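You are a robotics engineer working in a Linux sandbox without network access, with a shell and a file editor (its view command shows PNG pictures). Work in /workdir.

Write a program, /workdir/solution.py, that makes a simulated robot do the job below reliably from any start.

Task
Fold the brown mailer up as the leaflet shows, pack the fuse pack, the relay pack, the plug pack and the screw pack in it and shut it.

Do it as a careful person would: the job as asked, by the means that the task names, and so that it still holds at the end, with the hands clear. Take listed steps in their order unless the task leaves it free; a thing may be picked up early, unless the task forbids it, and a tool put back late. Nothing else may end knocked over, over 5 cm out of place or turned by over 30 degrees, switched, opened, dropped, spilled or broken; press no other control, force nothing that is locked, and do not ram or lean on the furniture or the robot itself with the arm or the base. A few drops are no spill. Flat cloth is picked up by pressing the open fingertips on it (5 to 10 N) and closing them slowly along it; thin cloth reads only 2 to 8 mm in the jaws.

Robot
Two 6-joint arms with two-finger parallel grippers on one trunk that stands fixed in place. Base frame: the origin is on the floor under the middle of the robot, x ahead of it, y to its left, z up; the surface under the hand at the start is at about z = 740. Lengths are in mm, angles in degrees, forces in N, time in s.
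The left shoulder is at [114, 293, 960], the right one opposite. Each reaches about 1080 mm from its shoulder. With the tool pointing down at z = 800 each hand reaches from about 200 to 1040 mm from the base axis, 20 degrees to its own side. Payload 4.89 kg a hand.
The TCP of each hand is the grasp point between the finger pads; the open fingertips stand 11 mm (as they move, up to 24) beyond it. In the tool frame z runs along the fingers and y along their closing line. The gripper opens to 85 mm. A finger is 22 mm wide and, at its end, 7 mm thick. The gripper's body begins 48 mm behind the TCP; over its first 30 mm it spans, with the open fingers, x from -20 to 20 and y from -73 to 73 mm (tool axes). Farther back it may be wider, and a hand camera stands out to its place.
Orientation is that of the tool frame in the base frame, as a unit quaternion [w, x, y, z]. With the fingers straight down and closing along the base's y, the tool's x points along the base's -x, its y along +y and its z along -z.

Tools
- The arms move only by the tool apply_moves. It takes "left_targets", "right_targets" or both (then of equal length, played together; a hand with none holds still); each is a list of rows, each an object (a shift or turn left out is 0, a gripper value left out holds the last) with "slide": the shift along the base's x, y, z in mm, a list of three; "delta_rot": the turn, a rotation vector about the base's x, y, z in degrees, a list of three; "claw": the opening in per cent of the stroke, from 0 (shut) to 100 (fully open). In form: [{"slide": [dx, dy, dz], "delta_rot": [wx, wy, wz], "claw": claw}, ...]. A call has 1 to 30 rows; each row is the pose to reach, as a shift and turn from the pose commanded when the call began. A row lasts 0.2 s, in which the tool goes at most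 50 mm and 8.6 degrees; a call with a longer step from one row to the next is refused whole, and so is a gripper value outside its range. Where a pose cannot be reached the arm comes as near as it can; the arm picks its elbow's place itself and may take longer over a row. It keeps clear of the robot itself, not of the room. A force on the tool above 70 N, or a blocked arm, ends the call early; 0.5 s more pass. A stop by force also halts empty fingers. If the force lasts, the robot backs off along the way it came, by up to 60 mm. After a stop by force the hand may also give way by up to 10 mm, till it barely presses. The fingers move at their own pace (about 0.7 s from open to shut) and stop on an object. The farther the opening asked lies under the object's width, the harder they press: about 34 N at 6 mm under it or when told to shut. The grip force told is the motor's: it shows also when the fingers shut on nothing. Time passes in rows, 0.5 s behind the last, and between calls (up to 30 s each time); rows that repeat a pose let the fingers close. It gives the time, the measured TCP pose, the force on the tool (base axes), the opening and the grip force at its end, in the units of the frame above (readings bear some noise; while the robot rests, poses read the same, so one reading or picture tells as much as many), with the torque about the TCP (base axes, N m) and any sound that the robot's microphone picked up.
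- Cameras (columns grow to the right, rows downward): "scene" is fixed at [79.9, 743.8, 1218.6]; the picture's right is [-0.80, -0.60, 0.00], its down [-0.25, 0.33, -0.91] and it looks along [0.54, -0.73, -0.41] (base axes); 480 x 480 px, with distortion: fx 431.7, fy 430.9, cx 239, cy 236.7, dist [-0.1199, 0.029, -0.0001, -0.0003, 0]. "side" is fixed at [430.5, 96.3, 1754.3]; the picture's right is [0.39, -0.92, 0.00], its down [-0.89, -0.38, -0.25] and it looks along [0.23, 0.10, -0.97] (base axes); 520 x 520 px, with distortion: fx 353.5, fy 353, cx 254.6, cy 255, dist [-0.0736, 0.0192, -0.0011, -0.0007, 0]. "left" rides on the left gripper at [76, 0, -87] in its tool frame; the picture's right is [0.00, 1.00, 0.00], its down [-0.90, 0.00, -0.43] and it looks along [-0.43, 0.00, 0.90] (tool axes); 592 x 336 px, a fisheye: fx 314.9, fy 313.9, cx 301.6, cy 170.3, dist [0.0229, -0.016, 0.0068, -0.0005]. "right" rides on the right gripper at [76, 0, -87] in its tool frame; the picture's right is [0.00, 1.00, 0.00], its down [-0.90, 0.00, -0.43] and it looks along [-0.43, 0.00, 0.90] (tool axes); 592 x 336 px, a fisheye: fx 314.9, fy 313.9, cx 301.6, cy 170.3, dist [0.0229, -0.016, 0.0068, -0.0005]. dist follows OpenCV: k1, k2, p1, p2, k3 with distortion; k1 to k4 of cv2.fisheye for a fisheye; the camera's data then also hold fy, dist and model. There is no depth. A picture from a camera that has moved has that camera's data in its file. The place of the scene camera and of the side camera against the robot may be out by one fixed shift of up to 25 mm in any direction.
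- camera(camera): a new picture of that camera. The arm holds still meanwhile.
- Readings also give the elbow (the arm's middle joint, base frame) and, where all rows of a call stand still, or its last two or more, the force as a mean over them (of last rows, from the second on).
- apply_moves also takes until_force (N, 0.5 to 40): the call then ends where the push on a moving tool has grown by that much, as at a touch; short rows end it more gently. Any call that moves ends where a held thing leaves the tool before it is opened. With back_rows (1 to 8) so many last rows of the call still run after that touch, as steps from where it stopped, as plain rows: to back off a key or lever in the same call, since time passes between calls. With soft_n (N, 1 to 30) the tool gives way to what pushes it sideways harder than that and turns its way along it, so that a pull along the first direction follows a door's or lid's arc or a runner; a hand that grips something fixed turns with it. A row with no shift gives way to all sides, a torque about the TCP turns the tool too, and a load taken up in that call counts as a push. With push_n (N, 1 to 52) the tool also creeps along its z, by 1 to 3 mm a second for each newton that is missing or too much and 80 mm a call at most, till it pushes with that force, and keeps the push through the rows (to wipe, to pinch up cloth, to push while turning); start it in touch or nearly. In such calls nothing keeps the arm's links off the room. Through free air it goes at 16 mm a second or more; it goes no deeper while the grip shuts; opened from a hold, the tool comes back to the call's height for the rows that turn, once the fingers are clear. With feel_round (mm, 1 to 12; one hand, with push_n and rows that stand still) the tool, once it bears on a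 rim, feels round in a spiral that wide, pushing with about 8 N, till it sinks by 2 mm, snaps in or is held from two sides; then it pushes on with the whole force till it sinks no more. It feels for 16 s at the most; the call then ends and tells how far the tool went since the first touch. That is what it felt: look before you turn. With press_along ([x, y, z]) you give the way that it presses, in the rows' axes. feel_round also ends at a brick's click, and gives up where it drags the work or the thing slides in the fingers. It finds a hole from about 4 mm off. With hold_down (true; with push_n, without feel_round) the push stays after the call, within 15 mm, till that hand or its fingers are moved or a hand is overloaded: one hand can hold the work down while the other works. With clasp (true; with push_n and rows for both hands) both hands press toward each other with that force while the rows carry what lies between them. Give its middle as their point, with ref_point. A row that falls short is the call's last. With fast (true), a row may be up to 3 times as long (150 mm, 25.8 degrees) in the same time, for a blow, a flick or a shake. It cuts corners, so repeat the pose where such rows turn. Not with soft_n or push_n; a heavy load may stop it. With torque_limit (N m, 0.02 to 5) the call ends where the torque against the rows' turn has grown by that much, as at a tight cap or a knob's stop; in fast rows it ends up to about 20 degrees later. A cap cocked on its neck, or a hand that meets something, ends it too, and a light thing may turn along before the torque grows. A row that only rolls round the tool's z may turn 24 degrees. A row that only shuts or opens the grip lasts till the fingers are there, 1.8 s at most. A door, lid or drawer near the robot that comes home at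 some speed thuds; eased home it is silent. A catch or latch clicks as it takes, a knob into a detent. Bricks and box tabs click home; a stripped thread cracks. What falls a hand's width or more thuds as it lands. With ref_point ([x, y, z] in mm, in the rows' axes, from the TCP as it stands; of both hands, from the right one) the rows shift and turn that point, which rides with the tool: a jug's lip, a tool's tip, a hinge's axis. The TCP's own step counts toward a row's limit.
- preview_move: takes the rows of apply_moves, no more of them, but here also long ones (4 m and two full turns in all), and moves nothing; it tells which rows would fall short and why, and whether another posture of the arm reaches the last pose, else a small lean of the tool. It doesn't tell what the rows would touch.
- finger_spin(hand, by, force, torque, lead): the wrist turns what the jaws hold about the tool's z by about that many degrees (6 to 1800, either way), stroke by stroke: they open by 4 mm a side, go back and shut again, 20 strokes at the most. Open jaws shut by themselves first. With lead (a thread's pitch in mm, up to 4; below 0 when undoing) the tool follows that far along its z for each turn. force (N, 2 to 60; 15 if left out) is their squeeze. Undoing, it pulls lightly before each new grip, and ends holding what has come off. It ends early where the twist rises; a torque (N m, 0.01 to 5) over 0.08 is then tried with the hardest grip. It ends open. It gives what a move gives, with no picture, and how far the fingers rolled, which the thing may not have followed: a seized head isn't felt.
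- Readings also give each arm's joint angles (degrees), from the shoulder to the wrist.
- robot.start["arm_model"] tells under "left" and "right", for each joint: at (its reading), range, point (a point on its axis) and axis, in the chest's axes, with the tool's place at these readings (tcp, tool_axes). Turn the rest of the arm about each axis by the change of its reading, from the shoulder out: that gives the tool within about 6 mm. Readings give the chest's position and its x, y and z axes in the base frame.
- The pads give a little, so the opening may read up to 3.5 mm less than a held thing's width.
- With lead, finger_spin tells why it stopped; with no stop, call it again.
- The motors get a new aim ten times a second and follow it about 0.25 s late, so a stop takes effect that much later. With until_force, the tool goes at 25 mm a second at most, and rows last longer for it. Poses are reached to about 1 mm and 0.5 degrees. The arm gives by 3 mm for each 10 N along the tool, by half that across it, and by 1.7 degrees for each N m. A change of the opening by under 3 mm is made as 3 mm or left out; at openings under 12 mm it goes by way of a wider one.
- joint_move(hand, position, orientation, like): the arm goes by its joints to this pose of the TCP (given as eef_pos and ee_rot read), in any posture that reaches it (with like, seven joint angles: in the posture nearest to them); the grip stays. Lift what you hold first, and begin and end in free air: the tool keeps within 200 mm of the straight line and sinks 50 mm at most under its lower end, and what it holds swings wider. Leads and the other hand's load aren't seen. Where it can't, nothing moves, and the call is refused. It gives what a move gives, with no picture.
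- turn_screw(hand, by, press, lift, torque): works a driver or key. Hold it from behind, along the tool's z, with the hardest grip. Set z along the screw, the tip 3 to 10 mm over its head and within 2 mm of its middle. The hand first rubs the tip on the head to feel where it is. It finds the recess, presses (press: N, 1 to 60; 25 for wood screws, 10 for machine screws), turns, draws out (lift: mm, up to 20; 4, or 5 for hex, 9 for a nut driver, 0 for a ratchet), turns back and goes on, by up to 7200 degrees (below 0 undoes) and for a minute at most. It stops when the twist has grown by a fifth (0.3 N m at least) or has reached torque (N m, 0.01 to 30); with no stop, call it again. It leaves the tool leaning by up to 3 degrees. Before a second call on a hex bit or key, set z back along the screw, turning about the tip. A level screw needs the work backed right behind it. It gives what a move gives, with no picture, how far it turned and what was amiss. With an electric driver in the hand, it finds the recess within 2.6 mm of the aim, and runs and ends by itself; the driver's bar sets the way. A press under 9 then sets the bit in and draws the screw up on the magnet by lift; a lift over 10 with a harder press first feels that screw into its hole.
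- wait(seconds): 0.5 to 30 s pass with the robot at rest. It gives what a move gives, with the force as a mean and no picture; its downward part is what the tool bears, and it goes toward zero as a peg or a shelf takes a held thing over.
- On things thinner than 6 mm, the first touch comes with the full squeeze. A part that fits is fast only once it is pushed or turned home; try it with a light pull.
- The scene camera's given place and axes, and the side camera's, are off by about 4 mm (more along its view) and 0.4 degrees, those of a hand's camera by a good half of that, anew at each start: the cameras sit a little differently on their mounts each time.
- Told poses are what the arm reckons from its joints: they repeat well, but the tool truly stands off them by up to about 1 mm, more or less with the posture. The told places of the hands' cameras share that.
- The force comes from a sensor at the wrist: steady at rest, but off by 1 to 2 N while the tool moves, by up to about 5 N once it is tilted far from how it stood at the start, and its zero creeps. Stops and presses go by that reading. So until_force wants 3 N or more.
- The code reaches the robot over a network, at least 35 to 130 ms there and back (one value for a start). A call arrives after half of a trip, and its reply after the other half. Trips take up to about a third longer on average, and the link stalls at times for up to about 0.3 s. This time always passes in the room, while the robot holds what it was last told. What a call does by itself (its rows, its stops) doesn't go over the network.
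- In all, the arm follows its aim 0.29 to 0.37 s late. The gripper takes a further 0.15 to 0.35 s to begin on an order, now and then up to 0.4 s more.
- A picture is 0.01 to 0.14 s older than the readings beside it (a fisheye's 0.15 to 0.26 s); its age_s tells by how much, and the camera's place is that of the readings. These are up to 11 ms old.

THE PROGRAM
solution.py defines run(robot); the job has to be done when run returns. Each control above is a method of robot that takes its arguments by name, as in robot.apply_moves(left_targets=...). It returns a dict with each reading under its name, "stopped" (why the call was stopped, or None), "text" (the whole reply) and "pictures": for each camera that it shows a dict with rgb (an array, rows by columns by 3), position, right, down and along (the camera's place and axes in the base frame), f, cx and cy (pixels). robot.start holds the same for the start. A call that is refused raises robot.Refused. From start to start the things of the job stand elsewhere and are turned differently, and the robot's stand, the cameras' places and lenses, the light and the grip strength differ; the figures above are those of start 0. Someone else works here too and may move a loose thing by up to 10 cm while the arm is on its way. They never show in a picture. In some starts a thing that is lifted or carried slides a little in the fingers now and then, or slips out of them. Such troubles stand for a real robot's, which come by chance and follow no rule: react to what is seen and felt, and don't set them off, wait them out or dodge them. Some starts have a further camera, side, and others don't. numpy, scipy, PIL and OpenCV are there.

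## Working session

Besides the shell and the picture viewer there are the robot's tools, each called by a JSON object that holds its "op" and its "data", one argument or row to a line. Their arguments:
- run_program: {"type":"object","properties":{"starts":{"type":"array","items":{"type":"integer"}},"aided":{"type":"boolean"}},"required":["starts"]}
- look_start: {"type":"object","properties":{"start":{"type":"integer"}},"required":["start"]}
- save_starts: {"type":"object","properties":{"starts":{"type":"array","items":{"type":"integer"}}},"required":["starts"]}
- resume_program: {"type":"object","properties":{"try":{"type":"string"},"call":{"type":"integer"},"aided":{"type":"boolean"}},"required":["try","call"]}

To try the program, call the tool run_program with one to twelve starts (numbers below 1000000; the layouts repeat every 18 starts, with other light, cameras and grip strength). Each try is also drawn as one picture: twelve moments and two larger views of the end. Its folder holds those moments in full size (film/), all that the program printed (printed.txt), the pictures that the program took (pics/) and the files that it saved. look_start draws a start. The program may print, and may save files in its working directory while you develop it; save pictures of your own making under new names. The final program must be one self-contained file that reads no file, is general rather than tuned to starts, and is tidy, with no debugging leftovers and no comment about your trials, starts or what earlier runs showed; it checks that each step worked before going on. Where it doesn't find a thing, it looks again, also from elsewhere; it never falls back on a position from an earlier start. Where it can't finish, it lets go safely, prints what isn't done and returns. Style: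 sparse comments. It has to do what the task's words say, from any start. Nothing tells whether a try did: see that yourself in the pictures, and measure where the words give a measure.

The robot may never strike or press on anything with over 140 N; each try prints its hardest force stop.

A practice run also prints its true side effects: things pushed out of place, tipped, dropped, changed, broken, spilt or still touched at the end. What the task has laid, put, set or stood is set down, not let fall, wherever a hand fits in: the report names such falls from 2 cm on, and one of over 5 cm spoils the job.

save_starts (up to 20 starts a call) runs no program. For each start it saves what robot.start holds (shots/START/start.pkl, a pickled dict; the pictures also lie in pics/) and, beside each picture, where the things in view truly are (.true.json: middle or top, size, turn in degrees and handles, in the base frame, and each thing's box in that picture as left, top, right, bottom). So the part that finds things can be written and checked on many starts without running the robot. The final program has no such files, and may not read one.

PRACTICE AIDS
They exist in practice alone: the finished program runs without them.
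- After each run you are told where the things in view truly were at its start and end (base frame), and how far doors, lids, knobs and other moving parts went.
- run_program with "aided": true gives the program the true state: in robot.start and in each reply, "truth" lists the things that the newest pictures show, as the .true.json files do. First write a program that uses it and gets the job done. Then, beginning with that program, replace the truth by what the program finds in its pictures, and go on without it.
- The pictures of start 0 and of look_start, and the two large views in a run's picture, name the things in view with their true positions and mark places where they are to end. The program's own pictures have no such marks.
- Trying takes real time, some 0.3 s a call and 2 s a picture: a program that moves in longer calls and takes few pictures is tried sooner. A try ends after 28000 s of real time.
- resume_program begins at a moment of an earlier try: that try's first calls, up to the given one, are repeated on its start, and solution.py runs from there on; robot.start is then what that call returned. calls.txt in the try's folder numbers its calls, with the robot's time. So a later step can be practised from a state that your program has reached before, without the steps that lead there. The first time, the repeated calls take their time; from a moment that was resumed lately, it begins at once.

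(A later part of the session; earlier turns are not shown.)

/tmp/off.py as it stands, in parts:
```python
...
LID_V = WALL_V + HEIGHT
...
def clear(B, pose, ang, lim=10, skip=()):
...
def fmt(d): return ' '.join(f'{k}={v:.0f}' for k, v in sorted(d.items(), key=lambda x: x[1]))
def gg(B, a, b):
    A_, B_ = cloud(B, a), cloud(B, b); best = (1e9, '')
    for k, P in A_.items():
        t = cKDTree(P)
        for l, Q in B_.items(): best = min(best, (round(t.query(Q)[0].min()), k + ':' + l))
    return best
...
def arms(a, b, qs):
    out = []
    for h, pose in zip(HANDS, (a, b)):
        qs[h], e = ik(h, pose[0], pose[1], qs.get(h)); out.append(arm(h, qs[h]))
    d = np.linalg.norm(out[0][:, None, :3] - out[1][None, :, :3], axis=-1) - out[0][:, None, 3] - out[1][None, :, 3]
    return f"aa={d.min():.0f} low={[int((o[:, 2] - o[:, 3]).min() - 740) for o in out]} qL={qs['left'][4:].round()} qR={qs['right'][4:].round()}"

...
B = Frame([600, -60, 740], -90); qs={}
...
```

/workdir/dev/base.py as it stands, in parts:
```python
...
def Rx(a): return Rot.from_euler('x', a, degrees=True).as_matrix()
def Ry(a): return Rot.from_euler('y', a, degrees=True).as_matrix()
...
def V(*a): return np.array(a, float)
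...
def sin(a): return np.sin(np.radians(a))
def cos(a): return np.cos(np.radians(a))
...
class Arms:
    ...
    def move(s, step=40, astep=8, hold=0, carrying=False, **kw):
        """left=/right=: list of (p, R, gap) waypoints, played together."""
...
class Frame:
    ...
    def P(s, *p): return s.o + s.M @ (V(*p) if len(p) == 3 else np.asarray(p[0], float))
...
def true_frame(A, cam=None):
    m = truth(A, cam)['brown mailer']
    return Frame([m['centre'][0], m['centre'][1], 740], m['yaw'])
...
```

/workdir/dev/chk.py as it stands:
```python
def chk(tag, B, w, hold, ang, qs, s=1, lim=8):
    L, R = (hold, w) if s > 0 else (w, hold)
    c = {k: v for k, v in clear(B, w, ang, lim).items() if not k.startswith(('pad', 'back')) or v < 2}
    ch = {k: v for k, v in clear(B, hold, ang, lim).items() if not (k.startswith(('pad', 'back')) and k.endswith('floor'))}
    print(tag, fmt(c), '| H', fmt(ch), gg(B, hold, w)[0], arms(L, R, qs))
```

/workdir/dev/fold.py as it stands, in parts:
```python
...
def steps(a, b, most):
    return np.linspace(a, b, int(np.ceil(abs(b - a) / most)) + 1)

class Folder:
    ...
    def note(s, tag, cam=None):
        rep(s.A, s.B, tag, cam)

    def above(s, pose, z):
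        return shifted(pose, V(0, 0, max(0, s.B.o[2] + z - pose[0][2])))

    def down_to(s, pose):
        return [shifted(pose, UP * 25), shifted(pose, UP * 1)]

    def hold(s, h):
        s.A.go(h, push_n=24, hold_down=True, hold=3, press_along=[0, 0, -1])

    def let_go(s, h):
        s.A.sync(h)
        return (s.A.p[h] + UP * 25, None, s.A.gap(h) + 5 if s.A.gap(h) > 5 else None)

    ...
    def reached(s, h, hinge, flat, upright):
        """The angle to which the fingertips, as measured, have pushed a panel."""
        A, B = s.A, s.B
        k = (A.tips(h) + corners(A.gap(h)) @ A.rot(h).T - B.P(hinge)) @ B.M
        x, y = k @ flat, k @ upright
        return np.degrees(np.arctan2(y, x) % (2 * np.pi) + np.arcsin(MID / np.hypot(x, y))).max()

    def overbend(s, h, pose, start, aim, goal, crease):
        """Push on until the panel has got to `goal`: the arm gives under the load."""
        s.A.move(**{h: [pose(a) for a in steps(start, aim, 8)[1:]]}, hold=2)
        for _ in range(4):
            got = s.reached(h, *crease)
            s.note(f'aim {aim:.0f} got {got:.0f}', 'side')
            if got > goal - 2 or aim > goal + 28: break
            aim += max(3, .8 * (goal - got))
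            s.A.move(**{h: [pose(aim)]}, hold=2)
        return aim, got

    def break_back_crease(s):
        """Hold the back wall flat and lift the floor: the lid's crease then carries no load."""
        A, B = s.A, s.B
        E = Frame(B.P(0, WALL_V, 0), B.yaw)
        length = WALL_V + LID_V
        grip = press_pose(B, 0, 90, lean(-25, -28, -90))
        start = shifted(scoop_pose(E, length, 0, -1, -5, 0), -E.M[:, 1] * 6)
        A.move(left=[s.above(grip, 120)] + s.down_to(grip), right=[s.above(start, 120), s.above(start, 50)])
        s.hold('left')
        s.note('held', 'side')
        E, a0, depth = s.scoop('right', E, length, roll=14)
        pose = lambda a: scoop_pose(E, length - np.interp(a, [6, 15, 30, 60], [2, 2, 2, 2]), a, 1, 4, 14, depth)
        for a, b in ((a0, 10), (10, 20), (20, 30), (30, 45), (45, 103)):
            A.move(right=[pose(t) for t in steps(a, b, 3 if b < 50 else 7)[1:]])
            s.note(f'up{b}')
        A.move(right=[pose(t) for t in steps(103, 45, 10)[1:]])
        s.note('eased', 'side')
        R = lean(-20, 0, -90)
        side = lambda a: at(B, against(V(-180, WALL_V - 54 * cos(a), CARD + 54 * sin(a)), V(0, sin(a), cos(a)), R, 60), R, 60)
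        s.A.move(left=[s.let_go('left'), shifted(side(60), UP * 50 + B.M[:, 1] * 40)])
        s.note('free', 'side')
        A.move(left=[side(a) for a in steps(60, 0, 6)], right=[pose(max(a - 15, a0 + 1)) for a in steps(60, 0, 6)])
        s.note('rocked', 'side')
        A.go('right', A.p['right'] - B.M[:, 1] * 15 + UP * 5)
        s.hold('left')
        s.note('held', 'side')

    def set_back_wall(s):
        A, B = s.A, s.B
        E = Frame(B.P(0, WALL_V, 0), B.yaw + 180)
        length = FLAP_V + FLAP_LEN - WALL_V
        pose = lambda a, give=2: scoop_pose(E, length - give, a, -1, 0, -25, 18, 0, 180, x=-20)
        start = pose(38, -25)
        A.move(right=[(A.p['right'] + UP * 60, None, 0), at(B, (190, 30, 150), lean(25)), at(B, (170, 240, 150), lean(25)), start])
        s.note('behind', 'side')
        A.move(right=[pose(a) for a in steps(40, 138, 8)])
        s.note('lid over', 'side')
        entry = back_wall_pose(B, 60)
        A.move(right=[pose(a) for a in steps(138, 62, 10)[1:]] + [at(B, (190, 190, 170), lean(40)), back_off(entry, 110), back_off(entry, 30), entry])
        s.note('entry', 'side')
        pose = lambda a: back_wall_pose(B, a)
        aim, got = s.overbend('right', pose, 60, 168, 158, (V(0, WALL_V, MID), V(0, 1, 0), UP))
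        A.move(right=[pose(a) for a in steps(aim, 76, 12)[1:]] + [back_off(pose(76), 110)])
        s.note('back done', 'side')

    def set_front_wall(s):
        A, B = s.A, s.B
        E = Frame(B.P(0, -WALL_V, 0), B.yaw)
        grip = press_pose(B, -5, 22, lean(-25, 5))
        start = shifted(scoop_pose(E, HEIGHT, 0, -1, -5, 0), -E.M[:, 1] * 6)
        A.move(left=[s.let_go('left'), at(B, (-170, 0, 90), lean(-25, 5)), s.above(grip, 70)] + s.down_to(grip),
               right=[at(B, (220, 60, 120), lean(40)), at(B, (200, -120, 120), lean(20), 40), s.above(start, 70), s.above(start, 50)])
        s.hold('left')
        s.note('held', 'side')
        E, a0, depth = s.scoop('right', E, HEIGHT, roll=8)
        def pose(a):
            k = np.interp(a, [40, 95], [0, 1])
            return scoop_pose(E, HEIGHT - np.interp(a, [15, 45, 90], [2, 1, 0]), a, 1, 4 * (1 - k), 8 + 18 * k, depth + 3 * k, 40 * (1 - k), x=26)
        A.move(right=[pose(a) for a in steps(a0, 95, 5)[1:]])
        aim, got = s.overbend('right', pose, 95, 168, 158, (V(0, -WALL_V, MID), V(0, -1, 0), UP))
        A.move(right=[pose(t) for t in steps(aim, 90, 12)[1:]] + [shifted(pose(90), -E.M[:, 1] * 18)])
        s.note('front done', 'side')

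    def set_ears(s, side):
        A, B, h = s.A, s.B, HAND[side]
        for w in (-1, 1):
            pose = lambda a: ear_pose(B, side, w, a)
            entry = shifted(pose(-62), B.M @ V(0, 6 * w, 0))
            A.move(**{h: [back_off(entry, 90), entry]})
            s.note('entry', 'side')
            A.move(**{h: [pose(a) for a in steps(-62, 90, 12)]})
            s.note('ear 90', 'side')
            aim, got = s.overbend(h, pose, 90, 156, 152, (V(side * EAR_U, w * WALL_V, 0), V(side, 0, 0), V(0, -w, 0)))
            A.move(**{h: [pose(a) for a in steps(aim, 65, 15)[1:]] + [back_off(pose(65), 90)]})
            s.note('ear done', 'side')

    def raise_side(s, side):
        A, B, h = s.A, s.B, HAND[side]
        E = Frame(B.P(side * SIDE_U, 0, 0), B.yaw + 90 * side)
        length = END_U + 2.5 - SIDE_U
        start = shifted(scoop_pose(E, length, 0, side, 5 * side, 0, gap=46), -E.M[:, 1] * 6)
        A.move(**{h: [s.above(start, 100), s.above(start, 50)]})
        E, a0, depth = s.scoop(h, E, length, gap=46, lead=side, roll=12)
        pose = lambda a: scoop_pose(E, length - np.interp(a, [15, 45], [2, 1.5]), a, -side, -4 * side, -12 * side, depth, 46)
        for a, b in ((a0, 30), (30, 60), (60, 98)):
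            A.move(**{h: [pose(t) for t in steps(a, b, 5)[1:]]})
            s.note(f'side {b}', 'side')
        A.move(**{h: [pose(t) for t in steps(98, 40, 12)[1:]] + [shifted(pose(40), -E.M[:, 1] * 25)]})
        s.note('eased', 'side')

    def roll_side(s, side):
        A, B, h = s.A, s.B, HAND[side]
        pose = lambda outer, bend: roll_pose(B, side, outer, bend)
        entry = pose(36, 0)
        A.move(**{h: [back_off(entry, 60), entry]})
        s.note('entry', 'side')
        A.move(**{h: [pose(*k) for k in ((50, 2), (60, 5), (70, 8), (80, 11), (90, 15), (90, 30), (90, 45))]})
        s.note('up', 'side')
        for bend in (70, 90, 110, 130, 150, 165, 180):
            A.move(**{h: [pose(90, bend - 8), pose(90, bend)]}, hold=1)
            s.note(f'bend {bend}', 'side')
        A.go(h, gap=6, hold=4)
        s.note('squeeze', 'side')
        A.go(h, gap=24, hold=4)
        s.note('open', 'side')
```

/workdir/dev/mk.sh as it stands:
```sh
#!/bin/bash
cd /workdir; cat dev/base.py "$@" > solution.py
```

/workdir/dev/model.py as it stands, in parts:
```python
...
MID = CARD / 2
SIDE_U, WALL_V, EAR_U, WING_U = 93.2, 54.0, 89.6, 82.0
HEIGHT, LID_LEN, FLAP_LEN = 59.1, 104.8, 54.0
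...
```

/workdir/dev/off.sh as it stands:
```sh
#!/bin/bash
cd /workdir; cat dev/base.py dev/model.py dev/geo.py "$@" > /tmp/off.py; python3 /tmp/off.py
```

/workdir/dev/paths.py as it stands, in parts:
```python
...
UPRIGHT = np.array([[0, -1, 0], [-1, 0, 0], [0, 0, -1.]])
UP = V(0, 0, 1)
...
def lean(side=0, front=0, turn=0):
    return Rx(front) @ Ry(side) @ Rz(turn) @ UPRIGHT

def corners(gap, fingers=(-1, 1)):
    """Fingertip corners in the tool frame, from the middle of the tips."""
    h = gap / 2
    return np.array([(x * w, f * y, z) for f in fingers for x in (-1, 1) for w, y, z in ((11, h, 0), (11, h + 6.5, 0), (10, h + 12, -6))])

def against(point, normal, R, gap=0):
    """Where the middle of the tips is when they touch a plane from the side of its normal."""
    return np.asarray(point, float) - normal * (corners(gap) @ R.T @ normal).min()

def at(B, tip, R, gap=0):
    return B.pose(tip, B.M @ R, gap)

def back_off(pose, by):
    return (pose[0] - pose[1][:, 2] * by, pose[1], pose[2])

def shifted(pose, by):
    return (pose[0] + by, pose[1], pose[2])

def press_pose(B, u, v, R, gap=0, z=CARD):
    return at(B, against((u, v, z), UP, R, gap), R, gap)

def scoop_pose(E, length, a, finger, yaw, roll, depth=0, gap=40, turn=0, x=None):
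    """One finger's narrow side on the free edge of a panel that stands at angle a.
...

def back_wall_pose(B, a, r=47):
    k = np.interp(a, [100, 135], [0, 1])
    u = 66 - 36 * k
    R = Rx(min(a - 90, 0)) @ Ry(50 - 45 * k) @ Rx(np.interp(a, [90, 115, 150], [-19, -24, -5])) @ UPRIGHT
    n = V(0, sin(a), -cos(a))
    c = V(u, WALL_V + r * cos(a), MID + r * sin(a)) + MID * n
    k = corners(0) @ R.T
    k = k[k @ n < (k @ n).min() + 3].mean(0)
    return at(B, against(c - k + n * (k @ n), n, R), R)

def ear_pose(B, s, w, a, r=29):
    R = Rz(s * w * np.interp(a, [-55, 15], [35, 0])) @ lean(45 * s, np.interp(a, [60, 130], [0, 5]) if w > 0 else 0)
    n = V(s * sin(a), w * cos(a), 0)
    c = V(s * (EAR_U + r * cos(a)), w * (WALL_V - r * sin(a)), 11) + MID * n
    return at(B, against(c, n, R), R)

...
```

```bash
cd /workdir; dev/L | sed 's/| l [^|]*|/|/' | cut -c1-230
```

```text
/workdir/runs/020_start3
[1 89s] start B=81 F=160 LBE=-12 LFE=-72 RBE=-12 RFE=-72 | r [ 20.4 -18.7  20.4] F[-0.7 -4.9 11.9] g0 taken
[2 105s] waited B=81 F=160 LBE=-12 LFE=-75 RBE=-12 RFE=-75 | r [ 20.4 -18.2  20. ] F[-0.8 -4.2 11.6] g0
[4 110s] after wait B=81 F=96 LBE=-12 LFE=-43 RBE=-12 RFE=-43 | r [ 16.5 -80.3  45.5] F[-0.6 -0.1 -0.1] g0
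[6 112s] at 100 B=81 F=102 LBE=-12 LFE=-43 RBE=-12 RFE=-43 | r [ 21.5 -56.5  46.4] F[-0.1 -1.3  0.2] g0
[8 116s] after 100 B=81 F=96 LBE=-12 LFE=-43 RBE=-12 RFE=-43 | r [ 17.  -80.3  45.2] F[-0.   0.3  0.2] g0
[10 120s] at 176 B=81 F=162 LBE=-12 LFE=-79 RBE=-12 RFE=-78 | r [ 21.3 -19.7  16.8] F[  1.6 -19.7  34.6] g0
[12 125s] after 176 B=81 F=96 LBE=-12 LFE=-44 RBE=-12 RFE=-44 | r [ 16.6 -80.4  45.6] F[-0.1 -0.  -0.3] g0
[15 130s] at 176+6 B=81 F=162 LBE=-12 LFE=-79 RBE=-12 RFE=-77 | r [ 20.9 -19.5  16.4] F[  2.7 -22.2  45.8] g0
[17 135s] after 176+6 B=81 F=97 LBE=-12 LFE=-45 RBE=-12 RFE=-44 | r [ 16.7 -80.3  45.9] F[-0.2  0.1  0.1] g0
```

```bash
cd /workdir; cat > dev/e4.py <<'E'
def run(robot):
    J = Folder(robot); A = J.A; J.B = B = true_frame(A, 'side')
    E = Frame(B.P(0, -WALL_V, 0), B.yaw)
    depth = 52 * sin(8)
    def pose(a, d=0):
        return scoop_pose(E, HEIGHT, a, 1, 0, 26, depth + 3 + d, 0, x=26)
    cur = 95
    for aim, w in ((130, 0), (130, 3), (130, 10), (130, 20), (145, 0), (145, 10)):
        A.move(right=[pose(t) for t in steps(cur, aim, 12)[1:]], hold=1)
        if w: A.last = robot.wait(seconds=w)
        J.note(f'at {aim} wait {w}', 'side')
        cur = aim - 85
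        A.move(right=[pose(t) for t in steps(aim, aim - 50, 12)[1:]] + [pose(t) for t in steps(aim - 50, cur, 4)[1:]], hold=1)
        J.note('  rest', 'side')
    A.last = robot.wait(seconds=20)
    J.note('  rest 20', 'side')
E
dev/mk.sh dev/model.py dev/paths.py dev/fold.py dev/e4.py
```

```text
(no output)
```

{"op": "resume_program", "data": {
  "try": "017_start3",
  "call": 48,
  "aided": true
}}

```text
start 3: the program ran to its end; ended at 191 s after 31 calls; force stops 0; side effects: sk box is still touched; picture: runs/021_start3/film.png
truly, at the start (base frame, mm): brown mailer middle [625.0, -15.0, 741.0], turned -94.0 degrees; fuse pack middle [843.0, 255.0, 748.0], turned -179.0 degrees; brown mailer inside top [629.0, -15.0, 743.0], turned -94.0 degrees; relay pack middle [616.0, 426.0, 748.0], turned -138.0 degrees; plug pack middle [555.0, -277.0, 748.0], turned 125.0 degrees; screw pack middle [650.0, -330.0, 748.0], turned -116.0 degrees; brown mailer right inner wall middle [613.0, -203.0, 741.0], turned to 0.0 degrees (shut 90.0, open 0.0); brown mailer right wall top middle [615.0, -170.0, 741.0], turned to 0.0 degrees (shut 90.0, open 0.0); brown mailer right back ear middle [700.0, -133.0, 741.0], turned to 0.0 degrees (shut 90.0, open 0.0); brown mailer right outer wall middle [617.0, -138.0, 741.0], turned to -0.0 degrees (shut 90.0, open 0.0); brown mailer left inner wall middle [637.0, 173.0, 741.0], turned to 0.0 degrees (shut 90.0, open 0.0); brown mailer right lid wing middle [784.0, -129.0, 741.0], turned to 0.0 degrees (shut 90.0, open 0.0); brown mailer left wall top middle [635.0, 141.0, 741.0], turned to 0.0 degrees (shut 90.0, open 0.0); brown mailer right front ear middle [536.0, -123.0, 741.0], turned to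 -0.0 degrees (shut 90.0, open 0.0); brown mailer left outer wall middle [633.0, 108.0, 741.0], turned to -0.0 degrees (shut 90.0, open 0.0); brown mailer left front ear middle [550.0, 104.0, 741.0], turned to -0.0 degrees (shut 90.0, open 0.0)
truly, at the end (base frame, mm): brown mailer middle [618.0, 12.0, 741.0], turned -93.0 degrees; fuse pack middle [843.0, 255.0, 748.0], turned -179.0 degrees; brown mailer inside top [622.0, 11.0, 743.0], turned -93.0 degrees; relay pack middle [616.0, 426.0, 748.0], turned -138.0 degrees; plug pack middle [555.0, -277.0, 748.0], turned 125.0 degrees; screw pack middle [650.0, -330.0, 748.0], turned -116.0 degrees; brown mailer back wall middle [677.0, 8.0, 771.0], turned to 80.8 degrees (shut 90.0, open 0.0); brown mailer front wall middle [561.0, 15.0, 771.0], turned to 83.7 degrees (shut 90.0, open 0.0); brown mailer lid middle [690.0, 7.0, 852.0], turned to 0.5 degrees (shut 90.0, open 0.0); brown mailer right front ear middle [554.0, -98.0, 769.0], turned to -0.8 degrees (shut 90.0, open 0.0); brown mailer left back ear middle [689.0, 121.0, 768.0], turned to -12.1 degrees (shut 90.0, open 0.0); brown mailer left outer wall middle [626.0, 134.0, 742.0], turned to 0.1 degrees (shut 90.0, open 0.0); brown mailer left front ear middle [568.0, 128.0, 769.0], turned to -0.8 degrees (shut 90.0, open 0.0); brown mailer right back ear middle [675.0, -105.0, 768.0], turned to -12.1 degrees (shut 90.0, open 0.0); brown mailer left lid wing middle [696.0, 111.0, 852.0], turned to 0.2 degrees (shut 90.0, open 0.0); brown mailer right outer wall middle [611.0, -111.0, 742.0], turned to 0.0 degrees (shut 90.0, open 0.0)
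truly, parts that move: brown mailer right inner wall turns from 90 (shut) to 0 (open) degrees: 0 at the start, 0 to 0 on the way, 0 at the end; brown mailer right wall top turns from 90 (shut) to 0 (open) degrees: 0 at the start, 0 to 0 on the way, 0 at the end; brown mailer right back ear turns from 90 (shut) to 0 (open) degrees: 0 at the start, -29 to 0 on the way, -12.1 at the end; brown mailer right outer wall turns from 90 (shut) to 0 (open) degrees: -0 at the start, -0 to 0.5 on the way, 0 at the end; brown mailer left inner wall turns from 90 (shut) to 0 (open) degrees: 0 at the start, 0 to 0.6 on the way, 0.6 at the end; brown mailer right lid wing turns from 90 (shut) to 0 (open) degrees: 0 at the start, 0 to 0.2 on the way, 0.1 at the end; brown mailer left wall top turns from 90 (shut) to 0 (open) degrees: 0 at the start, -0.5 to 0 on the way, -0.5 at the end; brown mailer right front ear turns from 90 (shut) to 0 (open) degrees: -0 at the start, -12.1 to 0.3 on the way, -0.8 at the end
```

```bash
cd /workdir; dev/L | sed 's/| l [^|]*|/|/' | cut -c1-230
```

```text
/workdir/runs/021_start3
[3 88s] at 130 wait 0 B=81 F=128 LBE=-12 RBE=-12 | box [-0.1  1.   1. ] 0 t0 | r [ 20.9 -34.5  41.9] F[-1.7 -3.1  1.4] g0
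[5 92s]   rest B=81 F=65 LBE=-12 RBE=-12 | box [-0.1  1.   1. ] 0 t0 | r [  16.8 -106.7   34.8] F[0.  0.  0.2] g0
[7 98s] at 130 wait 3 B=81 F=129 LBE=-12 RBE=-12 | box [-0.1  1.   1. ] 0 t0 | r [ 21.1 -34.2  41.8] F[-1.4 -2.9  1.2] g0
[9 102s]   rest B=81 F=74 LBE=-12 RBE=-12 | box [-0.1  1.   1. ] 0 t0 | r [  17.2 -106.5   35.1] F[-0.1 -0.1  0. ] g0
[11 115s] at 130 wait 10 B=81 F=129 LBE=-12 RBE=-12 | box [-0.1  1.   1. ] 0 t0 | r [ 21.3 -33.9  42.2] F[-0.5 -2.   1.5] g0
[13 119s]   rest B=81 F=76 LBE=-12 RBE=-12 | box [-0.1  1.   1. ] 0 t0 | r [  16.6 -106.6   34.9] F[-0.3 -0.3  0. ] g0
[15 142s] at 130 wait 20 B=81 F=129 LBE=-12 RBE=-12 | box [-0.1  1.   1. ] 0 t0 | r [ 21.2 -33.7  41.8] F[-0.7 -3.   0.4] g0
[17 146s]   rest B=81 F=76 LBE=-12 RBE=-12 | box [-0.1  1.   1. ] 0 t0 | r [  16.7 -106.5   34.7] F[-0.4  0.2 -0.2] g0
[19 149s] at 145 wait 0 B=81 F=141 LBE=-12 LFE=-11 RBE=-12 RFE=-11 | box [-0.1  1.   1. ] 0 t0 | r [ 21.  -26.1  34.7] F[-0.5 -6.4  5.8] g0
[21 153s]   rest B=81 F=79 LBE=-12 RBE=-12 | box [-0.1  1.   1. ] 0 t0 | r [ 16.6 -94.8  44.2] F[-0.2  0.1  0.3] g0
[23 166s] at 145 wait 10 B=81 F=141 LBE=-12 LFE=-12 RBE=-12 RFE=-12 | box [-0.1  1.   1. ] 1 t0 | r [ 21.  -25.3  34.2] F[ 0.1 -5.6  5.1] g0
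[25 170s]   rest B=81 F=84 LBE=-12 RBE=-12 | box [-0.1  1.   1. ] 1 t0 | r [ 16.5 -94.4  44.6] F[0.3 0.1 0. ] g0
[26 191s]   rest 20 B=81 F=84 LBE=-12 RBE=-12 | box [-0.1  1.   1. ] 1 t0 | r [ 16.5 -94.3  44.6] F[0.2 0.3 0.2] g0
```

```bash
cd /workdir; python3 - <<'E'
import re
s=open('dev/fold.py').read()
a=s.index("    def overbend("); b=s.index("    def break_back_crease")
s=s[:a]+'''    def overbend(s, h, pose, start, goal, press, seconds, crease):
        """Bend a crease far past square and dwell there: it then keeps about 0.6 of the bend."""
        way = [shifted(pose(a), press * np.interp(a, [goal - 25, goal], [0, 1])) for a in steps(start, goal, 8)[1:]]
        s.A.move(**{h: way}, hold=int(seconds * 5))
        got = s.reached(h, *crease)
        s.note(f'got {got:.0f}', 'side')
        return got

'''+s[b:]
s=s.replace('''        aim, got = s.overbend('right', pose, 60, 168, 158, (V(0, WALL_V, MID), V(0, 1, 0), UP))
        A.move(right=[pose(a) for a in steps(aim, 76, 12)[1:]] + [back_off(pose(76), 110)])''',
'''        s.overbend('right', pose, 60, 160, -UP * 10, 4, (V(0, WALL_V, MID), V(0, 1, 0), UP))
        A.move(right=[pose(a) for a in steps(160, 80, 10)] + [back_off(pose(80), 110)])''')
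s=s.replace('''        aim, got = s.overbend('right', pose, 95, 168, 158, (V(0, -WALL_V, MID), V(0, -1, 0), UP))
        A.move(right=[pose(t) for t in steps(aim, 90, 12)[1:]] + [shifted(pose(90), -E.M[:, 1] * 18)])''',
'''        s.overbend('right', pose, 95, 160, -UP * 6, 4, (V(0, -WALL_V, MID), V(0, -1, 0), UP))
        A.move(right=[pose(t) for t in steps(160, 90, 10)] + [shifted(pose(90), -E.M[:, 1] * 18)])''')
s=s.replace('''            A.move(**{h: [back_off(entry, 90), entry]})
            s.note('entry', 'side')
            A.move(**{h: [pose(a) for a in steps(-62, 90, 12)]})
            s.note('ear 90', 'side')
            aim, got = s.overbend(h, pose, 90, 156, 152, (V(side * EAR_U, w * WALL_V, 0), V(side, 0, 0), V(0, -w, 0)))
            A.move(**{h: [pose(a) for a in steps(aim, 65, 15)[1:]] + [back_off(pose(65), 90)]})''',
'''            A.move(**{h: [back_off(entry, 90), entry] + [pose(a) for a in steps(-62, 90, 12)]})
            s.note('ear 90', 'side')
            s.overbend(h, pose, 90, 142, V(0, 0, 0), 3, (V(side * EAR_U, w * WALL_V, 0), V(side, 0, 0), V(0, -w, 0)))
            A.move(**{h: [pose(a) for a in steps(142, 65, 12)[1:]] + [back_off(pose(65), 90)]})''')
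s=s.replace('''        for a, b in ((a0, 30), (30, 60), (60, 98)):
            A.move(**{h: [pose(t) for t in steps(a, b, 5)[1:]]})
            s.note(f'side {b}', 'side')''','''        A.move(**{h: [pose(t) for t in steps(a0, 98, 5)[1:]]})
        s.note(f'side', 'side')''')
s=s.replace("for bend in (70, 90, 110, 130, 150, 165, 180):\n            A.move(**{h: [pose(90, bend - 8), pose(90, bend)]}, hold=1)","for a, bend in ((45, 90), (90, 130), (130, 165), (165, 180)):\n            A.move(**{h: [pose(90, k) for k in steps(a, bend, 10)[1:]]}, hold=1)")
open('dev/fold.py','w').write(s)
E
cat > dev/e3.py <<'E'
def run(robot):
    J = Folder(robot); A = J.A; J.B = B = true_frame(A, 'side')
    J.set_back_wall()
    J.B = true_frame(A)
    J.set_front_wall()
    J.B = B = true_frame(A)
    A.move(right=[at(B, (40, -120, 110), lean(30))])
    J.set_ears(1)
    J.B = B = true_frame(A)
    grip = press_pose(B, 28, -24, lean(10, 0))
    A.move(left=[J.let_go('left'), at(B, (-80, -10, 90), lean(-30)), at(B, (-170, -80, 100), lean(-45))], right=[(None, None, None), at(B, (150, -20, 110), lean(20)), J.above(grip, 110)] + J.down_to(grip)); J.hold('right')
    J.note('held', 'side')
    J.set_ears(-1)
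    J.B = B = true_frame(A)
    J.raise_side(-1)
    J.B = B = true_frame(A)
    J.roll_side(-1)
E
dev/mk.sh dev/model.py dev/paths.py dev/fold.py dev/e3.py
```

```text
(no output)
```

{"op": "resume_program", "data": {
  "try": "014_start3",
  "call": 27,
  "aided": true
}}

```text
start 3: the program ran to its end; ended at 198 s after 77 calls; force stops 0; side effects: sk box is still touched; sk box left side is still touched; sk box left inner is still touched; picture: runs/022_start3/film.png
truly, at the start (base frame, mm): brown mailer middle [625.0, -15.0, 741.0], turned -94.0 degrees; fuse pack middle [843.0, 255.0, 748.0], turned -179.0 degrees; brown mailer inside top [629.0, -15.0, 743.0], turned -94.0 degrees; relay pack middle [616.0, 426.0, 748.0], turned -138.0 degrees; plug pack middle [555.0, -277.0, 748.0], turned 125.0 degrees; screw pack middle [650.0, -330.0, 748.0], turned -116.0 degrees; brown mailer right inner wall middle [613.0, -203.0, 741.0], turned to 0.0 degrees (shut 90.0, open 0.0); brown mailer right wall top middle [615.0, -170.0, 741.0], turned to 0.0 degrees (shut 90.0, open 0.0); brown mailer right back ear middle [700.0, -133.0, 741.0], turned to 0.0 degrees (shut 90.0, open 0.0); brown mailer right outer wall middle [617.0, -138.0, 741.0], turned to -0.0 degrees (shut 90.0, open 0.0); brown mailer left inner wall middle [637.0, 173.0, 741.0], turned to 0.0 degrees (shut 90.0, open 0.0); brown mailer right lid wing middle [784.0, -129.0, 741.0], turned to 0.0 degrees (shut 90.0, open 0.0); brown mailer left wall top middle [635.0, 141.0, 741.0], turned to 0.0 degrees (shut 90.0, open 0.0); brown mailer right front ear middle [536.0, -123.0, 741.0], turned to -0.0 degrees (shut 90.0, open 0.0); brown mailer left outer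 wall middle [633.0, 108.0, 741.0], turned to -0.0 degrees (shut 90.0, open 0.0); brown mailer left front ear middle [550.0, 104.0, 741.0], turned to -0.0 degrees (shut 90.0, open 0.0)
truly, at the end (base frame, mm): brown mailer middle [631.0, -46.0, 742.0], turned -105.0 degrees; fuse pack middle [843.0, 255.0, 748.0], turned -179.0 degrees; brown mailer inside top [635.0, -47.0, 744.0], turned -105.0 degrees; relay pack middle [616.0, 426.0, 748.0], turned -138.0 degrees; plug pack middle [551.0, -286.0, 748.0], turned 139.0 degrees; screw pack middle [650.0, -330.0, 748.0], turned -116.0 degrees; brown mailer left wall top middle [655.0, 43.0, 804.0], turned to 34.6 degrees (shut 90.0, open 0.0); brown mailer left inner wall middle [650.0, 25.0, 783.0], turned to 110.6 degrees (shut 90.0, open 0.0); brown mailer left outer wall middle [656.0, 45.0, 772.0], turned to 89.2 degrees (shut 90.0, open 0.0); brown mailer front wall middle [567.0, -28.0, 768.0], turned to 66.3 degrees (shut 90.0, open 0.0); brown mailer left front ear middle [613.0, 53.0, 777.0], turned to 89.1 degrees (shut 90.0, open 0.0); brown mailer right front ear middle [563.0, -125.0, 777.0], turned to 78.3 degrees (shut 90.0, open 0.0); brown mailer left back ear middle [732.0, 39.0, 767.0], turned to -38.0 degrees (shut 90.0, open 0.0); brown mailer left lid wing middle [735.0, 33.0, 852.0], turned to -0.2 degrees (shut 90.0, open 0.0); brown mailer back wall middle [690.0, -62.0, 772.0], turned to 76.1 degrees (shut 90.0, open 0.0); brown mailer right back ear middle [642.0, -148.0, 776.0], turned to 76.3 degrees (shut 90.0, open 0.0)
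truly, parts that move: brown mailer right inner wall turns from 90 (shut) to 0 (open) degrees: 0 at the start, 0 to 0 on the way, 0 at the end; brown mailer right wall top turns from 90 (shut) to 0 (open) degrees: 0 at the start, 0 to 0.1 on the way, 0.1 at the end; brown mailer right back ear turns from 90 (shut) to 0 (open) degrees: 0 at the start, -54.7 to 135.8 on the way, 76.3 at the end; brown mailer right outer wall turns from 90 (shut) to 0 (open) degrees: -0 at the start, -0 to 0.5 on the way, 0.3 at the end; brown mailer left inner wall turns from 90 (shut) to 0 (open) degrees: 0 at the start, 0 to 114.3 on the way, 110.6 at the end; brown mailer right lid wing turns from 90 (shut) to 0 (open) degrees: 0 at the start, 0 to 1.5 on the way, 1.5 at the end; brown mailer left wall top turns from 90 (shut) to 0 (open) degrees: 0 at the start, -0.6 to 60.8 on the way, 34.6 at the end; brown mailer right front ear turns from 90 (shut) to 0 (open) degrees: -0 at the start, -74 to 139.1 on the way, 78.3 at the end
```

```bash
cd /workdir; dev/L | cut -c1-230
```

```text
/workdir/runs/022_start3
[3 47s] behind  | l [-179.6   -0.     5.7] F[ 3.1 -2.6 22.8] g62 | r [  7.1 256.4 134.1] F[-0.6  0.1 -0.3] g0
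[5 50s] lid over F=1 lid=8 tuck=1 | l [-179.6    0.2    5.7] F[ 3.3 -2.6 24.4] g62 | r [ 15.1 -81.6 136. ] F[-0.1  0.9  0.2] g0
[7 56s] entry B=62 lid=1 | l [-179.7    0.2    5.7] F[ 2.8 -2.6 24.2] g62 | r [62.3 85.2 32.3] F[1.7 0.1 2. ] g0
[10 65s] got 158 B=156 LBE=-55 lid=1 RBE=-55 | box [ 0. -1.  1.] 0 t0 | l [-179.9    0.5    5.8] F[ 1.5 -2.6 23.1] g62 | r [30.3 23.7 19. ] F[ 4.   0.6 23. ] g0
[12 70s] back done LBE=-27 RBE=-27 | box [ 0. -1.  2.] 0 t0 | l [-180.     0.6    5.8] F[ 3.4 -2.7 23.3] g62 | r [141.3 120.2  99.9] F[1.6 0.3 1. ] g0
[15 78s] held B=81 F=1 LBE=-27 | box [41.1 -6.3  1. ] -3 t0 | l [-4.5 20.3  3.4] F[-1.6 -6.  25.1] g0 | r [  -1.4 -132.6   25.9] F[-0.1 -0.3  0.3] g40
[17 80s] table -0.4 B=81 F=1 LBE=-27 | box [41.1 -6.3  1. ] -3 t0 | l [-4.4 20.4  3.4] F[-1.3 -5.5 25.4] g0 | r [  -1.4 -132.4   -0.4] F[ 0.  -0.4  0.5] g40 stopped in row 3 (right hand): touch; 
[18 82s] edge 2.2 10.6 B=81 LBE=-27 | box [41.1 -5.3  1. ] -3 t0 | l [-4.1 22.   3.3] F[-0.7 -1.2 22.8] g0 | r [  -1.4 -127.4   -0.5] F[ -0.8 -11.    1.7] g40
[19 84s] scooped B=81 F=6 LBE=-27 | box [41.1 -4.3  1. ] -3 t0 | l [-4.1 22.4  3.4] F[-0.4 -0.  22.7] g0 | r [   0.1 -128.7    2.9] F[  1.9 -10.    2.1] g40
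[22 95s] got 161 B=81 F=160 LBE=-27 LFE=-74 RFE=-74 | box [41.1 -3.3  1. ] -3 t0 | l [-4.1 23.1  3.5] F[ 1.4  1.5 24. ] g0 | r [ 21.4 -20.6  20.5] F[ 2.4 -2.5 11.4] g0
[24 99s] front done B=81 F=91 LBE=-27 LFE=-40 RFE=-40 | box [41.1 -3.3  1. ] -3 t0 | l [-4.  23.1  3.5] F[ 1.9  1.2 24.6] g0 | r [ 14.4 -86.1  53. ] F[-0.1  0.5  0. ] g4
[27 106s] ear 90 B=81 F=91 LBE=-27 LFE=-40 RBE=-27 RFE=87 | l [-46.4  24.    3.5] F[ 1.8  0.7 24.6] g0 | r [ 95.8 -24.9  10.6] F[ 1.  -0.4  0.2] g0
[29 111s] got 142 B=81 F=88 LBE=-27 RBE=-27 RFE=139 | l [-46.4  24.    3.5] F[ 1.1  0.8 24.6] g0 | r [ 74.4 -25.7  11.1] F[0.9 1.3 0.4] g0
[31 114s] ear done B=81 F=86 LBE=-27 LFE=-40 RFE=78 | l [-46.5  24.    3.5] F[ 0.5  0.5 24.3] g0 | r [174.5 -32.   74.1] F[ 0.2  0.2 -0.3] g0
[33 119s] ear 90 B=82 F=86 LBE=-27 RBE=88 RFE=78 RLW=2 | box [ 0.1 -1.   1. ] 0 t0 | l [-46.6  23.8   3.5] F[ 1.4  0.6 24.6] g0 | r [95.3 24.4 10.8] F[ 0.3  0.5 -0.1] g0
[35 124s] got 143 B=80 F=86 LBE=-27 RBE=136 RFE=78 RLW=2 | box [ 0.1 -1.   1. ] 0 t0 | l [-46.6  23.8   3.5] F[ 1.5  0.7 24.5] g0 | r [74.4 26.7 10.9] F[ 1.1 -0.1  0.2] g0
[37 127s] ear done B=80 F=86 LBE=-27 LFE=-40 RLW=2 | box [ 0.1 -1.   1. ] 0 t0 | l [-46.6  23.8   3.5] F[ 0.7  0.8 24.4] g0 | r [174.5  31.1  74.3] F[0.2 0.6 0. ] g0
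[40 133s] held B=80 F=86 LFE=-40 RBE=76 RFE=78 | box [ 0.1 -1.   1. ] 1 t0 | l [-170.6  -83.2   88.7] F[ 2.3 -0.9 -0.7] g0 | r [ 27.7 -23.7   2.1] F[ 3.2 -6.7 24. ] g0
[42 138s] ear 90 B=80 F=83 LFE=16 RBE=76 RFE=78 | box [16.1 13.2  1. ] -12 t0 | l [-98.6 -28.    3.7] F[-5.4 -4.2 10.6] g0 | r [ 30.9 -19.9   2. ] F[10.2  2.1 23.3] g0
[44 144s] got 123 B=80 F=82 LBE=-27 LFE=78 RBE=76 RFE=78 | box [19.2 12.4  1. ] -12 t0 | l [-84.9 -26.    4.8] F[-23.7   0.3  12.2] g0 | r [ 31.9 -20.6   2. ] F[12.7  1.5 23.6] g0
[46 146s] ear done B=80 F=82 LFE=43 RBE=76 RFE=78 | box [17.2 12.2  1. ] -12 t0 | l [-174.7  -34.9   62.7] F[ 1.9 -0.7 -0.9] g0 | r [ 29.8 -20.8   1.9] F[ 7.5 -0.2 23.6] g0
[48 152s] ear 90 B=80 F=67 LBE=-27 LFE=43 RBE=76 RFE=78 | box [16.2 12.2  1. ] -12 t0 | l [-99.9  24.8   5.5] F[-7.   3.8 11.4] g0 | r [ 29.3 -21.4   2.3] F[ 5.8 -0.6 23.2] g0
[50 157s] got 134 B=80 F=70 LBE=-27 LFE=46 RBE=76 RFE=78 | box [16.2 12.2  1. ] -12 t0 | l [-79.1  25.5   5.8] F[-9.7  5.2 14.5] g0 | r [ 29.3 -21.5   2.3] F[ 6.  -0.5 23.5] g0
[52 160s] ear done B=80 F=73 LFE=36 RBE=76 RFE=78 | box [16.2 12.2  1. ] -11 t0 | l [-175.5   28.2   62.6] F[ 2.2  0.2 -1.4] g0 | r [ 29.3 -21.7   2.2] F[ 5.6 -0.9 23.5] g0
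[55 167s] table 1.1 B=80 F=73 LFE=36 RBE=76 RFE=78 | l [-236.7   -2.    -0.1] F[ 0.6 -2.2  7.4] g37 | r [ 19.  -30.6   2.3] F[ 4.7  0.  23.9] g0 stopped in row 3 (left hand): touch; 
[56 168s] edge 2.2 8.5 B=80 F=73 LFE=36 RBE=76 RFE=78 | box [0. 0. 1.] -1 t0 | l [-231.9    0.7   -0. ] F[-7.9 -1.7  3.4] g46 | r [ 19.  -30.5   2.3] F[ 5.1  0.4 23.6] g0
[57 171s] scooped B=80 F=73 LFE=36 LIW=2 LOW=4 LWT=2 RBE=76 RFE=78 | box [0. 0. 1.] -1 t0 | l [-231.7    0.7    6. ] F[-5.2 -2.3  1.7] g46 | r [ 19.  -30.5   2.3] F[ 4.9  0.1 23.3] g0
[59 175s] side B=80 F=62 LFE=87 LIW=12 LOW=85 LWT=16 RBE=76 RFE=78 | box [0. 0. 2.] -1 t0 | l [-93.2  -1.6 116. ] F[-1.2  0.5 -0.9] g46 | r [ 19.  -30.5   2.3] F[ 4.5  0.4 23.7] g0
[61 178s] eased B=80 F=71 LFE=61 LIW=1 LOW=36 LWT=4 RBE=76 RFE=78 | box [0. 0. 1.] -1 t0 | l [-226.9    1.2   72.4] F[ 1.2  0.6 -0.8] g46 | r [ 18.9 -30.6   2.3] F[ 4.5  0.2 23.9] g0
[63 182s] entry B=80 F=71 LBE=-28 LFE=61 LIW=1 LOW=35 LWT=4 RBE=76 RFE=78 | l [-195.6    8.2   27.1] F[ 1.6 -0.3  0.1] g50 | r [ 19.3 -30.2   2.3] F[ 4.   0.3 23.3] g0
[65 184s] up B=79 F=65 LBE=-36 LFE=88 LIW=13 LOW=86 LWT=37 RBE=76 RFE=78 | l [-91.9   8.2  84.7] F[-0.6  0.7  0.2] g50 | r [ 19.3 -30.1   2.1] F[ 4.2  0.5 23.2] g0
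[67 186s] bend 90 B=76 F=65 LBE=-36 LFE=94 LIW=29 LOW=89 LWT=61 RBE=76 RFE=78 | box [0. 0. 2.] 0 t1 | l [-72.1   8.2  58.7] F[-4.8 -0.2  5. ] g51 | r [ 19.3 -30.1   2.3] F[ 4.3 -0.  24.1] g0
[69 189s] bend 130 B=76 F=65 LBE=-36 LFE=88 LIW=80 LOW=88 LWT=51 RBE=76 RFE=78 | box [0. 0. 2.] 0 t1 | l [-75.5   8.3  34.9] F[-0.7  0.5  3.3] g42 | r [ 19.2 -30.2   2.3] F[ 3.4  0.4 23.8] g0
[71 190s] bend 165 B=77 F=65 LBE=-36 LFE=89 LIW=108 LOW=89 LWT=39 RBE=76 RFE=78 | box [0. 0. 2.] 0 t1 | l [-81.7   8.4  31.3] F[ 4.6 -5.2 24.5] g29 | r [ 19.1 -30.1   2.3] F[ 2.6  2.  21.9] g0
[73 193s] bend 180 B=76 F=66 LBE=-37 LFE=89 LIW=114 LOW=90 LWT=40 RBE=76 RFE=78 | box [-1.  -0.3  2. ] 0 t1 | l [-83.8   8.1  28.7] F[13.6 -0.4 21.4] g25 | r [ 18.5 -30.4   2.3] F[ 1.2  0.9 24.1] g0
[75 194s] squeeze B=76 F=66 LBE=-37 LFE=89 LIW=114 LOW=90 LWT=42 RBE=76 RFE=78 | box [-1.  -0.3  2. ] 0 t1 | l [-84.2   8.1  28.4] F[12.  -4.1 24.9] g24 | r [ 18.1 -30.4   2.3] F[ 0.4  0.9 24.3] g0
[77 198s] open B=76 F=66 LBE=-38 LFE=89 LIW=111 LOW=89 LWT=35 RBE=76 RFE=78 | box [-1.  -0.3  2. ] 1 t1 | l [-82.4   8.1  32.4] F[5.8 0.  4.7] g30 | r [ 18.  -30.4   2.4] F[-1.2  1.  22.5] g0
```

```bash
cd /workdir; python3 - <<'E'
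s=open('dev/paths.py').read()
a=s.index("def back_wall_pose"); b=s.index("def ear_pose")
s=s[:a]+'''def back_wall_pose(B, a, s=-1, r=47):
    k = np.interp(a, [100, 135], [0, 1])
    u = s * (66 - 46 * k)
    R = Rx(min(a - 90, 0)) @ Ry(s * (50 - 40 * k)) @ Rx(np.interp(a, [90, 115], [-19, -24])) @ UPRIGHT
    n = V(0, sin(a), -cos(a))
    c = V(u, WALL_V + r * cos(a), MID + r * sin(a)) + MID * n
    k = corners(0) @ R.T
    k = k[k @ n < (k @ n).min() + 3].mean(0)
    return at(B, against(c - k + n * (k @ n), n, R), R)

'''+s[b:]
open('dev/paths.py','w').write(s)
E
cat > dev/o2.py <<'E'
for o in ([640, 0, 740], [520, 0, 740]):
  B = Frame(o, -90); qs={}
  H = press_pose(B, 12, -28, lean(8, 24))
  for a in (50, 55, 60, 75, 90, 110, 120, 130, 140, 150, 160):
    e = -max(0, (a - 138) * 3.2)
    lid = 0
    while min([v for k, v in clear(B, H, dict(back=a, lid=lid), 4).items() if k.endswith(('lid', 'flap'))] + [9]) < 1.2 or (a + lid > 140): lid -= 2
    if a > 120:
        lid = 90 - a
        while min([v for k, v in clear(B, H, dict(back=a, lid=lid), 4).items() if k.endswith(('lid', 'flap'))] + [9]) > 1.2 and lid < 0: lid += 2
    chk(f'back{a} lid{lid}', B, back_wall_pose(B, a), H, dict(back=max(a, 58), lid=lid, bearL=e, bearR=e), qs, s=-1, lim=12)
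B = Frame([640, 0, 740], -90); qs={}
H = press_pose(B, 0, 90, lean(-25, -28, -90))
E = Frame(B.P(0, WALL_V, 0), B.yaw)
for a in (90, 100, 110, 120):
    w = scoop_pose(E, WALL_V + LID_V - 2, a, 1, 4, 14, 52 * sin(14))
    print(a, gg(B, H, w), arms(H, w, qs))
    T = Frame(B.o, B.yaw); T.M = B.M @ Rx(-a); T.o = B.P(0, WALL_V, MID) - T.M @ V(0, WALL_V, MID)
    print(fmt({k: v for k, v in clear(T, H, dict(back=a), 25).items() if 'table' not in k and not k.endswith(('back', 'lid', 'flap'))}))
E
dev/off.sh dev/paths.py dev/chk.py dev/o2.py
```

```text
back50 lid0 link+:table=3 | H  125 aa=340 low=[36, 151] qL=[ 33.  42. -20.] qR=[175.  93.  24.]
back55 lid0 link+:wingL=8 link-:wingL=9 link+:table=9 link+:bearL=11 link-:lid=12 | H  123 aa=338 low=[51, 151] qL=[ 44.  42. -20.] qR=[175.  93.  24.]
back60 lid0 pad-:back=0 pad+:back=0 link-:wingL=5 link+:wingL=5 link-:lid=9 link+:bearL=9 | H  121 aa=329 low=[65, 151] qL=[ 53.  42. -19.] qR=[175.  93.  24.]
back75 lid0 pad+:back=0 pad-:back=0 link-:wingL=5 link+:wingL=5 link-:lid=9 link+:bearL=9 | H  114 aa=292 low=[101, 151] qL=[ 78.  42. -19.] qR=[175.  93.  24.]
back90 lid0 pad-:back=0 pad+:back=0 link-:wingL=5 link+:wingL=5 link-:lid=9 link+:bearL=9 | H  103 aa=258 low=[127, 151] qL=[101.  42. -18.] qR=[175.  93.  24.]
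back110 lid0 pad+:back=0 pad-:back=1 cam:wingL=11 | H  84 aa=227 low=[148, 151] qL=[ 98.  52. -10.] qR=[175.  93.  24.]
back120 lid0 pad+:back=0 pad-:back=1 | H body:flap=10 71 aa=194 low=[164, 151] qL=[97. 61. -1.] qR=[175.  93.  24.]
back130 lid-10 pad+:back=0 pad-:back=1 | H body:flap=0 body:lid=8 56 aa=159 low=[172, 151] qL=[96. 70.  8.] qR=[175.  93.  24.]
back140 lid-22 pad+:back=0 pad-:back=1 | H body:flap=0 body:lid=7 46 aa=140 low=[171, 151] qL=[94. 74. 12.] qR=[175.  93.  24.]
back150 lid-36 pad+:back=0 pad-:back=1 | H body:flap=0 body:lid=12 37 aa=132 low=[167, 151] qL=[96. 74. 12.] qR=[175.  93.  24.]
back160 lid-50 pad+:back=0 pad+:lid=0 pad-:lid=1 pad-:back=1 cam:flap=10 | H body:flap=0 link-:lid=11 link+:lid=12 27 aa=124 low=[163, 151] qL=[98. 74. 12.] qR=[175.  93.  24.]
back50 lid0 link+:table=3 | H  125 aa=348 low=[37, 151] qL=[ 59.  41. -20.] qR=[183.  96.  30.]
back55 lid0 link+:wingL=8 link-:wingL=9 link+:table=9 link+:bearL=11 link-:lid=12 | H  123 aa=338 low=[51, 151] qL=[ 66.  41. -19.] qR=[183.  96.  30.]
back60 lid0 pad-:back=0 pad+:back=0 link-:wingL=5 link+:wingL=5 link-:lid=9 link+:bearL=9 | H  121 aa=329 low=[65, 151] qL=[ 73.  41. -19.] qR=[183.  96.  30.]
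back75 lid0 pad+:back=0 pad-:back=0 link-:wingL=5 link+:wingL=5 link-:lid=9 link+:bearL=9 | H  114 aa=292 low=[101, 151] qL=[ 93.  42. -18.] qR=[183.  96.  30.]
back90 lid0 pad-:back=0 pad+:back=0 link-:wingL=5 link+:wingL=5 link-:lid=9 link+:bearL=9 | H  103 aa=259 low=[127, 151] qL=[114.  42. -17.] qR=[183.  96.  30.]
back110 lid0 pad+:back=0 pad-:back=1 cam:wingL=11 | H  84 aa=228 low=[148, 151] qL=[111.  52.  -9.] qR=[183.  96.  30.]
back120 lid0 pad+:back=0 pad-:back=1 | H body:flap=10 71 aa=196 low=[164, 151] qL=[111.  60.   1.] qR=[183.  96.  30.]
back130 lid-10 pad+:back=0 pad-:back=1 | H body:flap=0 body:lid=8 56 aa=163 low=[172, 151] qL=[109.  69.  10.] qR=[183.  96.  30.]
back140 lid-22 pad+:back=0 pad-:back=1 | H body:flap=0 body:lid=7 46 aa=143 low=[171, 151] qL=[107.  73.  15.] qR=[183.  96.  30.]
back150 lid-36 pad+:back=0 pad-:back=1 | H body:flap=0 body:lid=12 37 aa=136 low=[167, 151] qL=[109.  73.  15.] qR=[183.  96.  30.]
back160 lid-50 pad+:back=0 pad+:lid=0 pad-:lid=1 pad-:back=1 cam:flap=10 | H body:flap=0 link-:lid=11 link+:lid=12 27 aa=128 low=[163, 151] qL=[110.  73.  15.] qR=[183.  96.  30.]
90 (57, 'link-:pad+') aa=125 low=[131, 314] qL=[ 91.  60. -77.] qR=[117.  76.  15.]
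link-:floor=14 link-:front=15 back-:floor=25
100 (45, 'body:pad+') aa=122 low=[131, 312] qL=[ 91.  60. -77.] qR=[115.  76.  15.]
link-:floor=0 link-:front=0 body:floor=17 body:front=18 back-:floor=22
110 (26, 'body:pad+') aa=117 low=[131, 306] qL=[ 91.  60. -77.] qR=[113.  76.  14.]
link-:floor=0 link-:front=0 body:floor=0 body:front=0 body:fearL=17 back-:floor=18 pad-:floor=23 cam:outerL=23
120 (11, 'body:pad+') aa=111 low=[131, 295] qL=[ 91.  60. -77.] qR=[112.  76.  13.]
link-:floor=0 link-:front=0 body:front=0 body:floor=1 body:fearL=1 cam:fearL=8 cam:outerL=9 cam:topL=10 back-:floor=12 cam:innerL=15 cam:front=17 cam:floor=18 pad-:floor=18 body:outerL=20 pad+:floor=24
```

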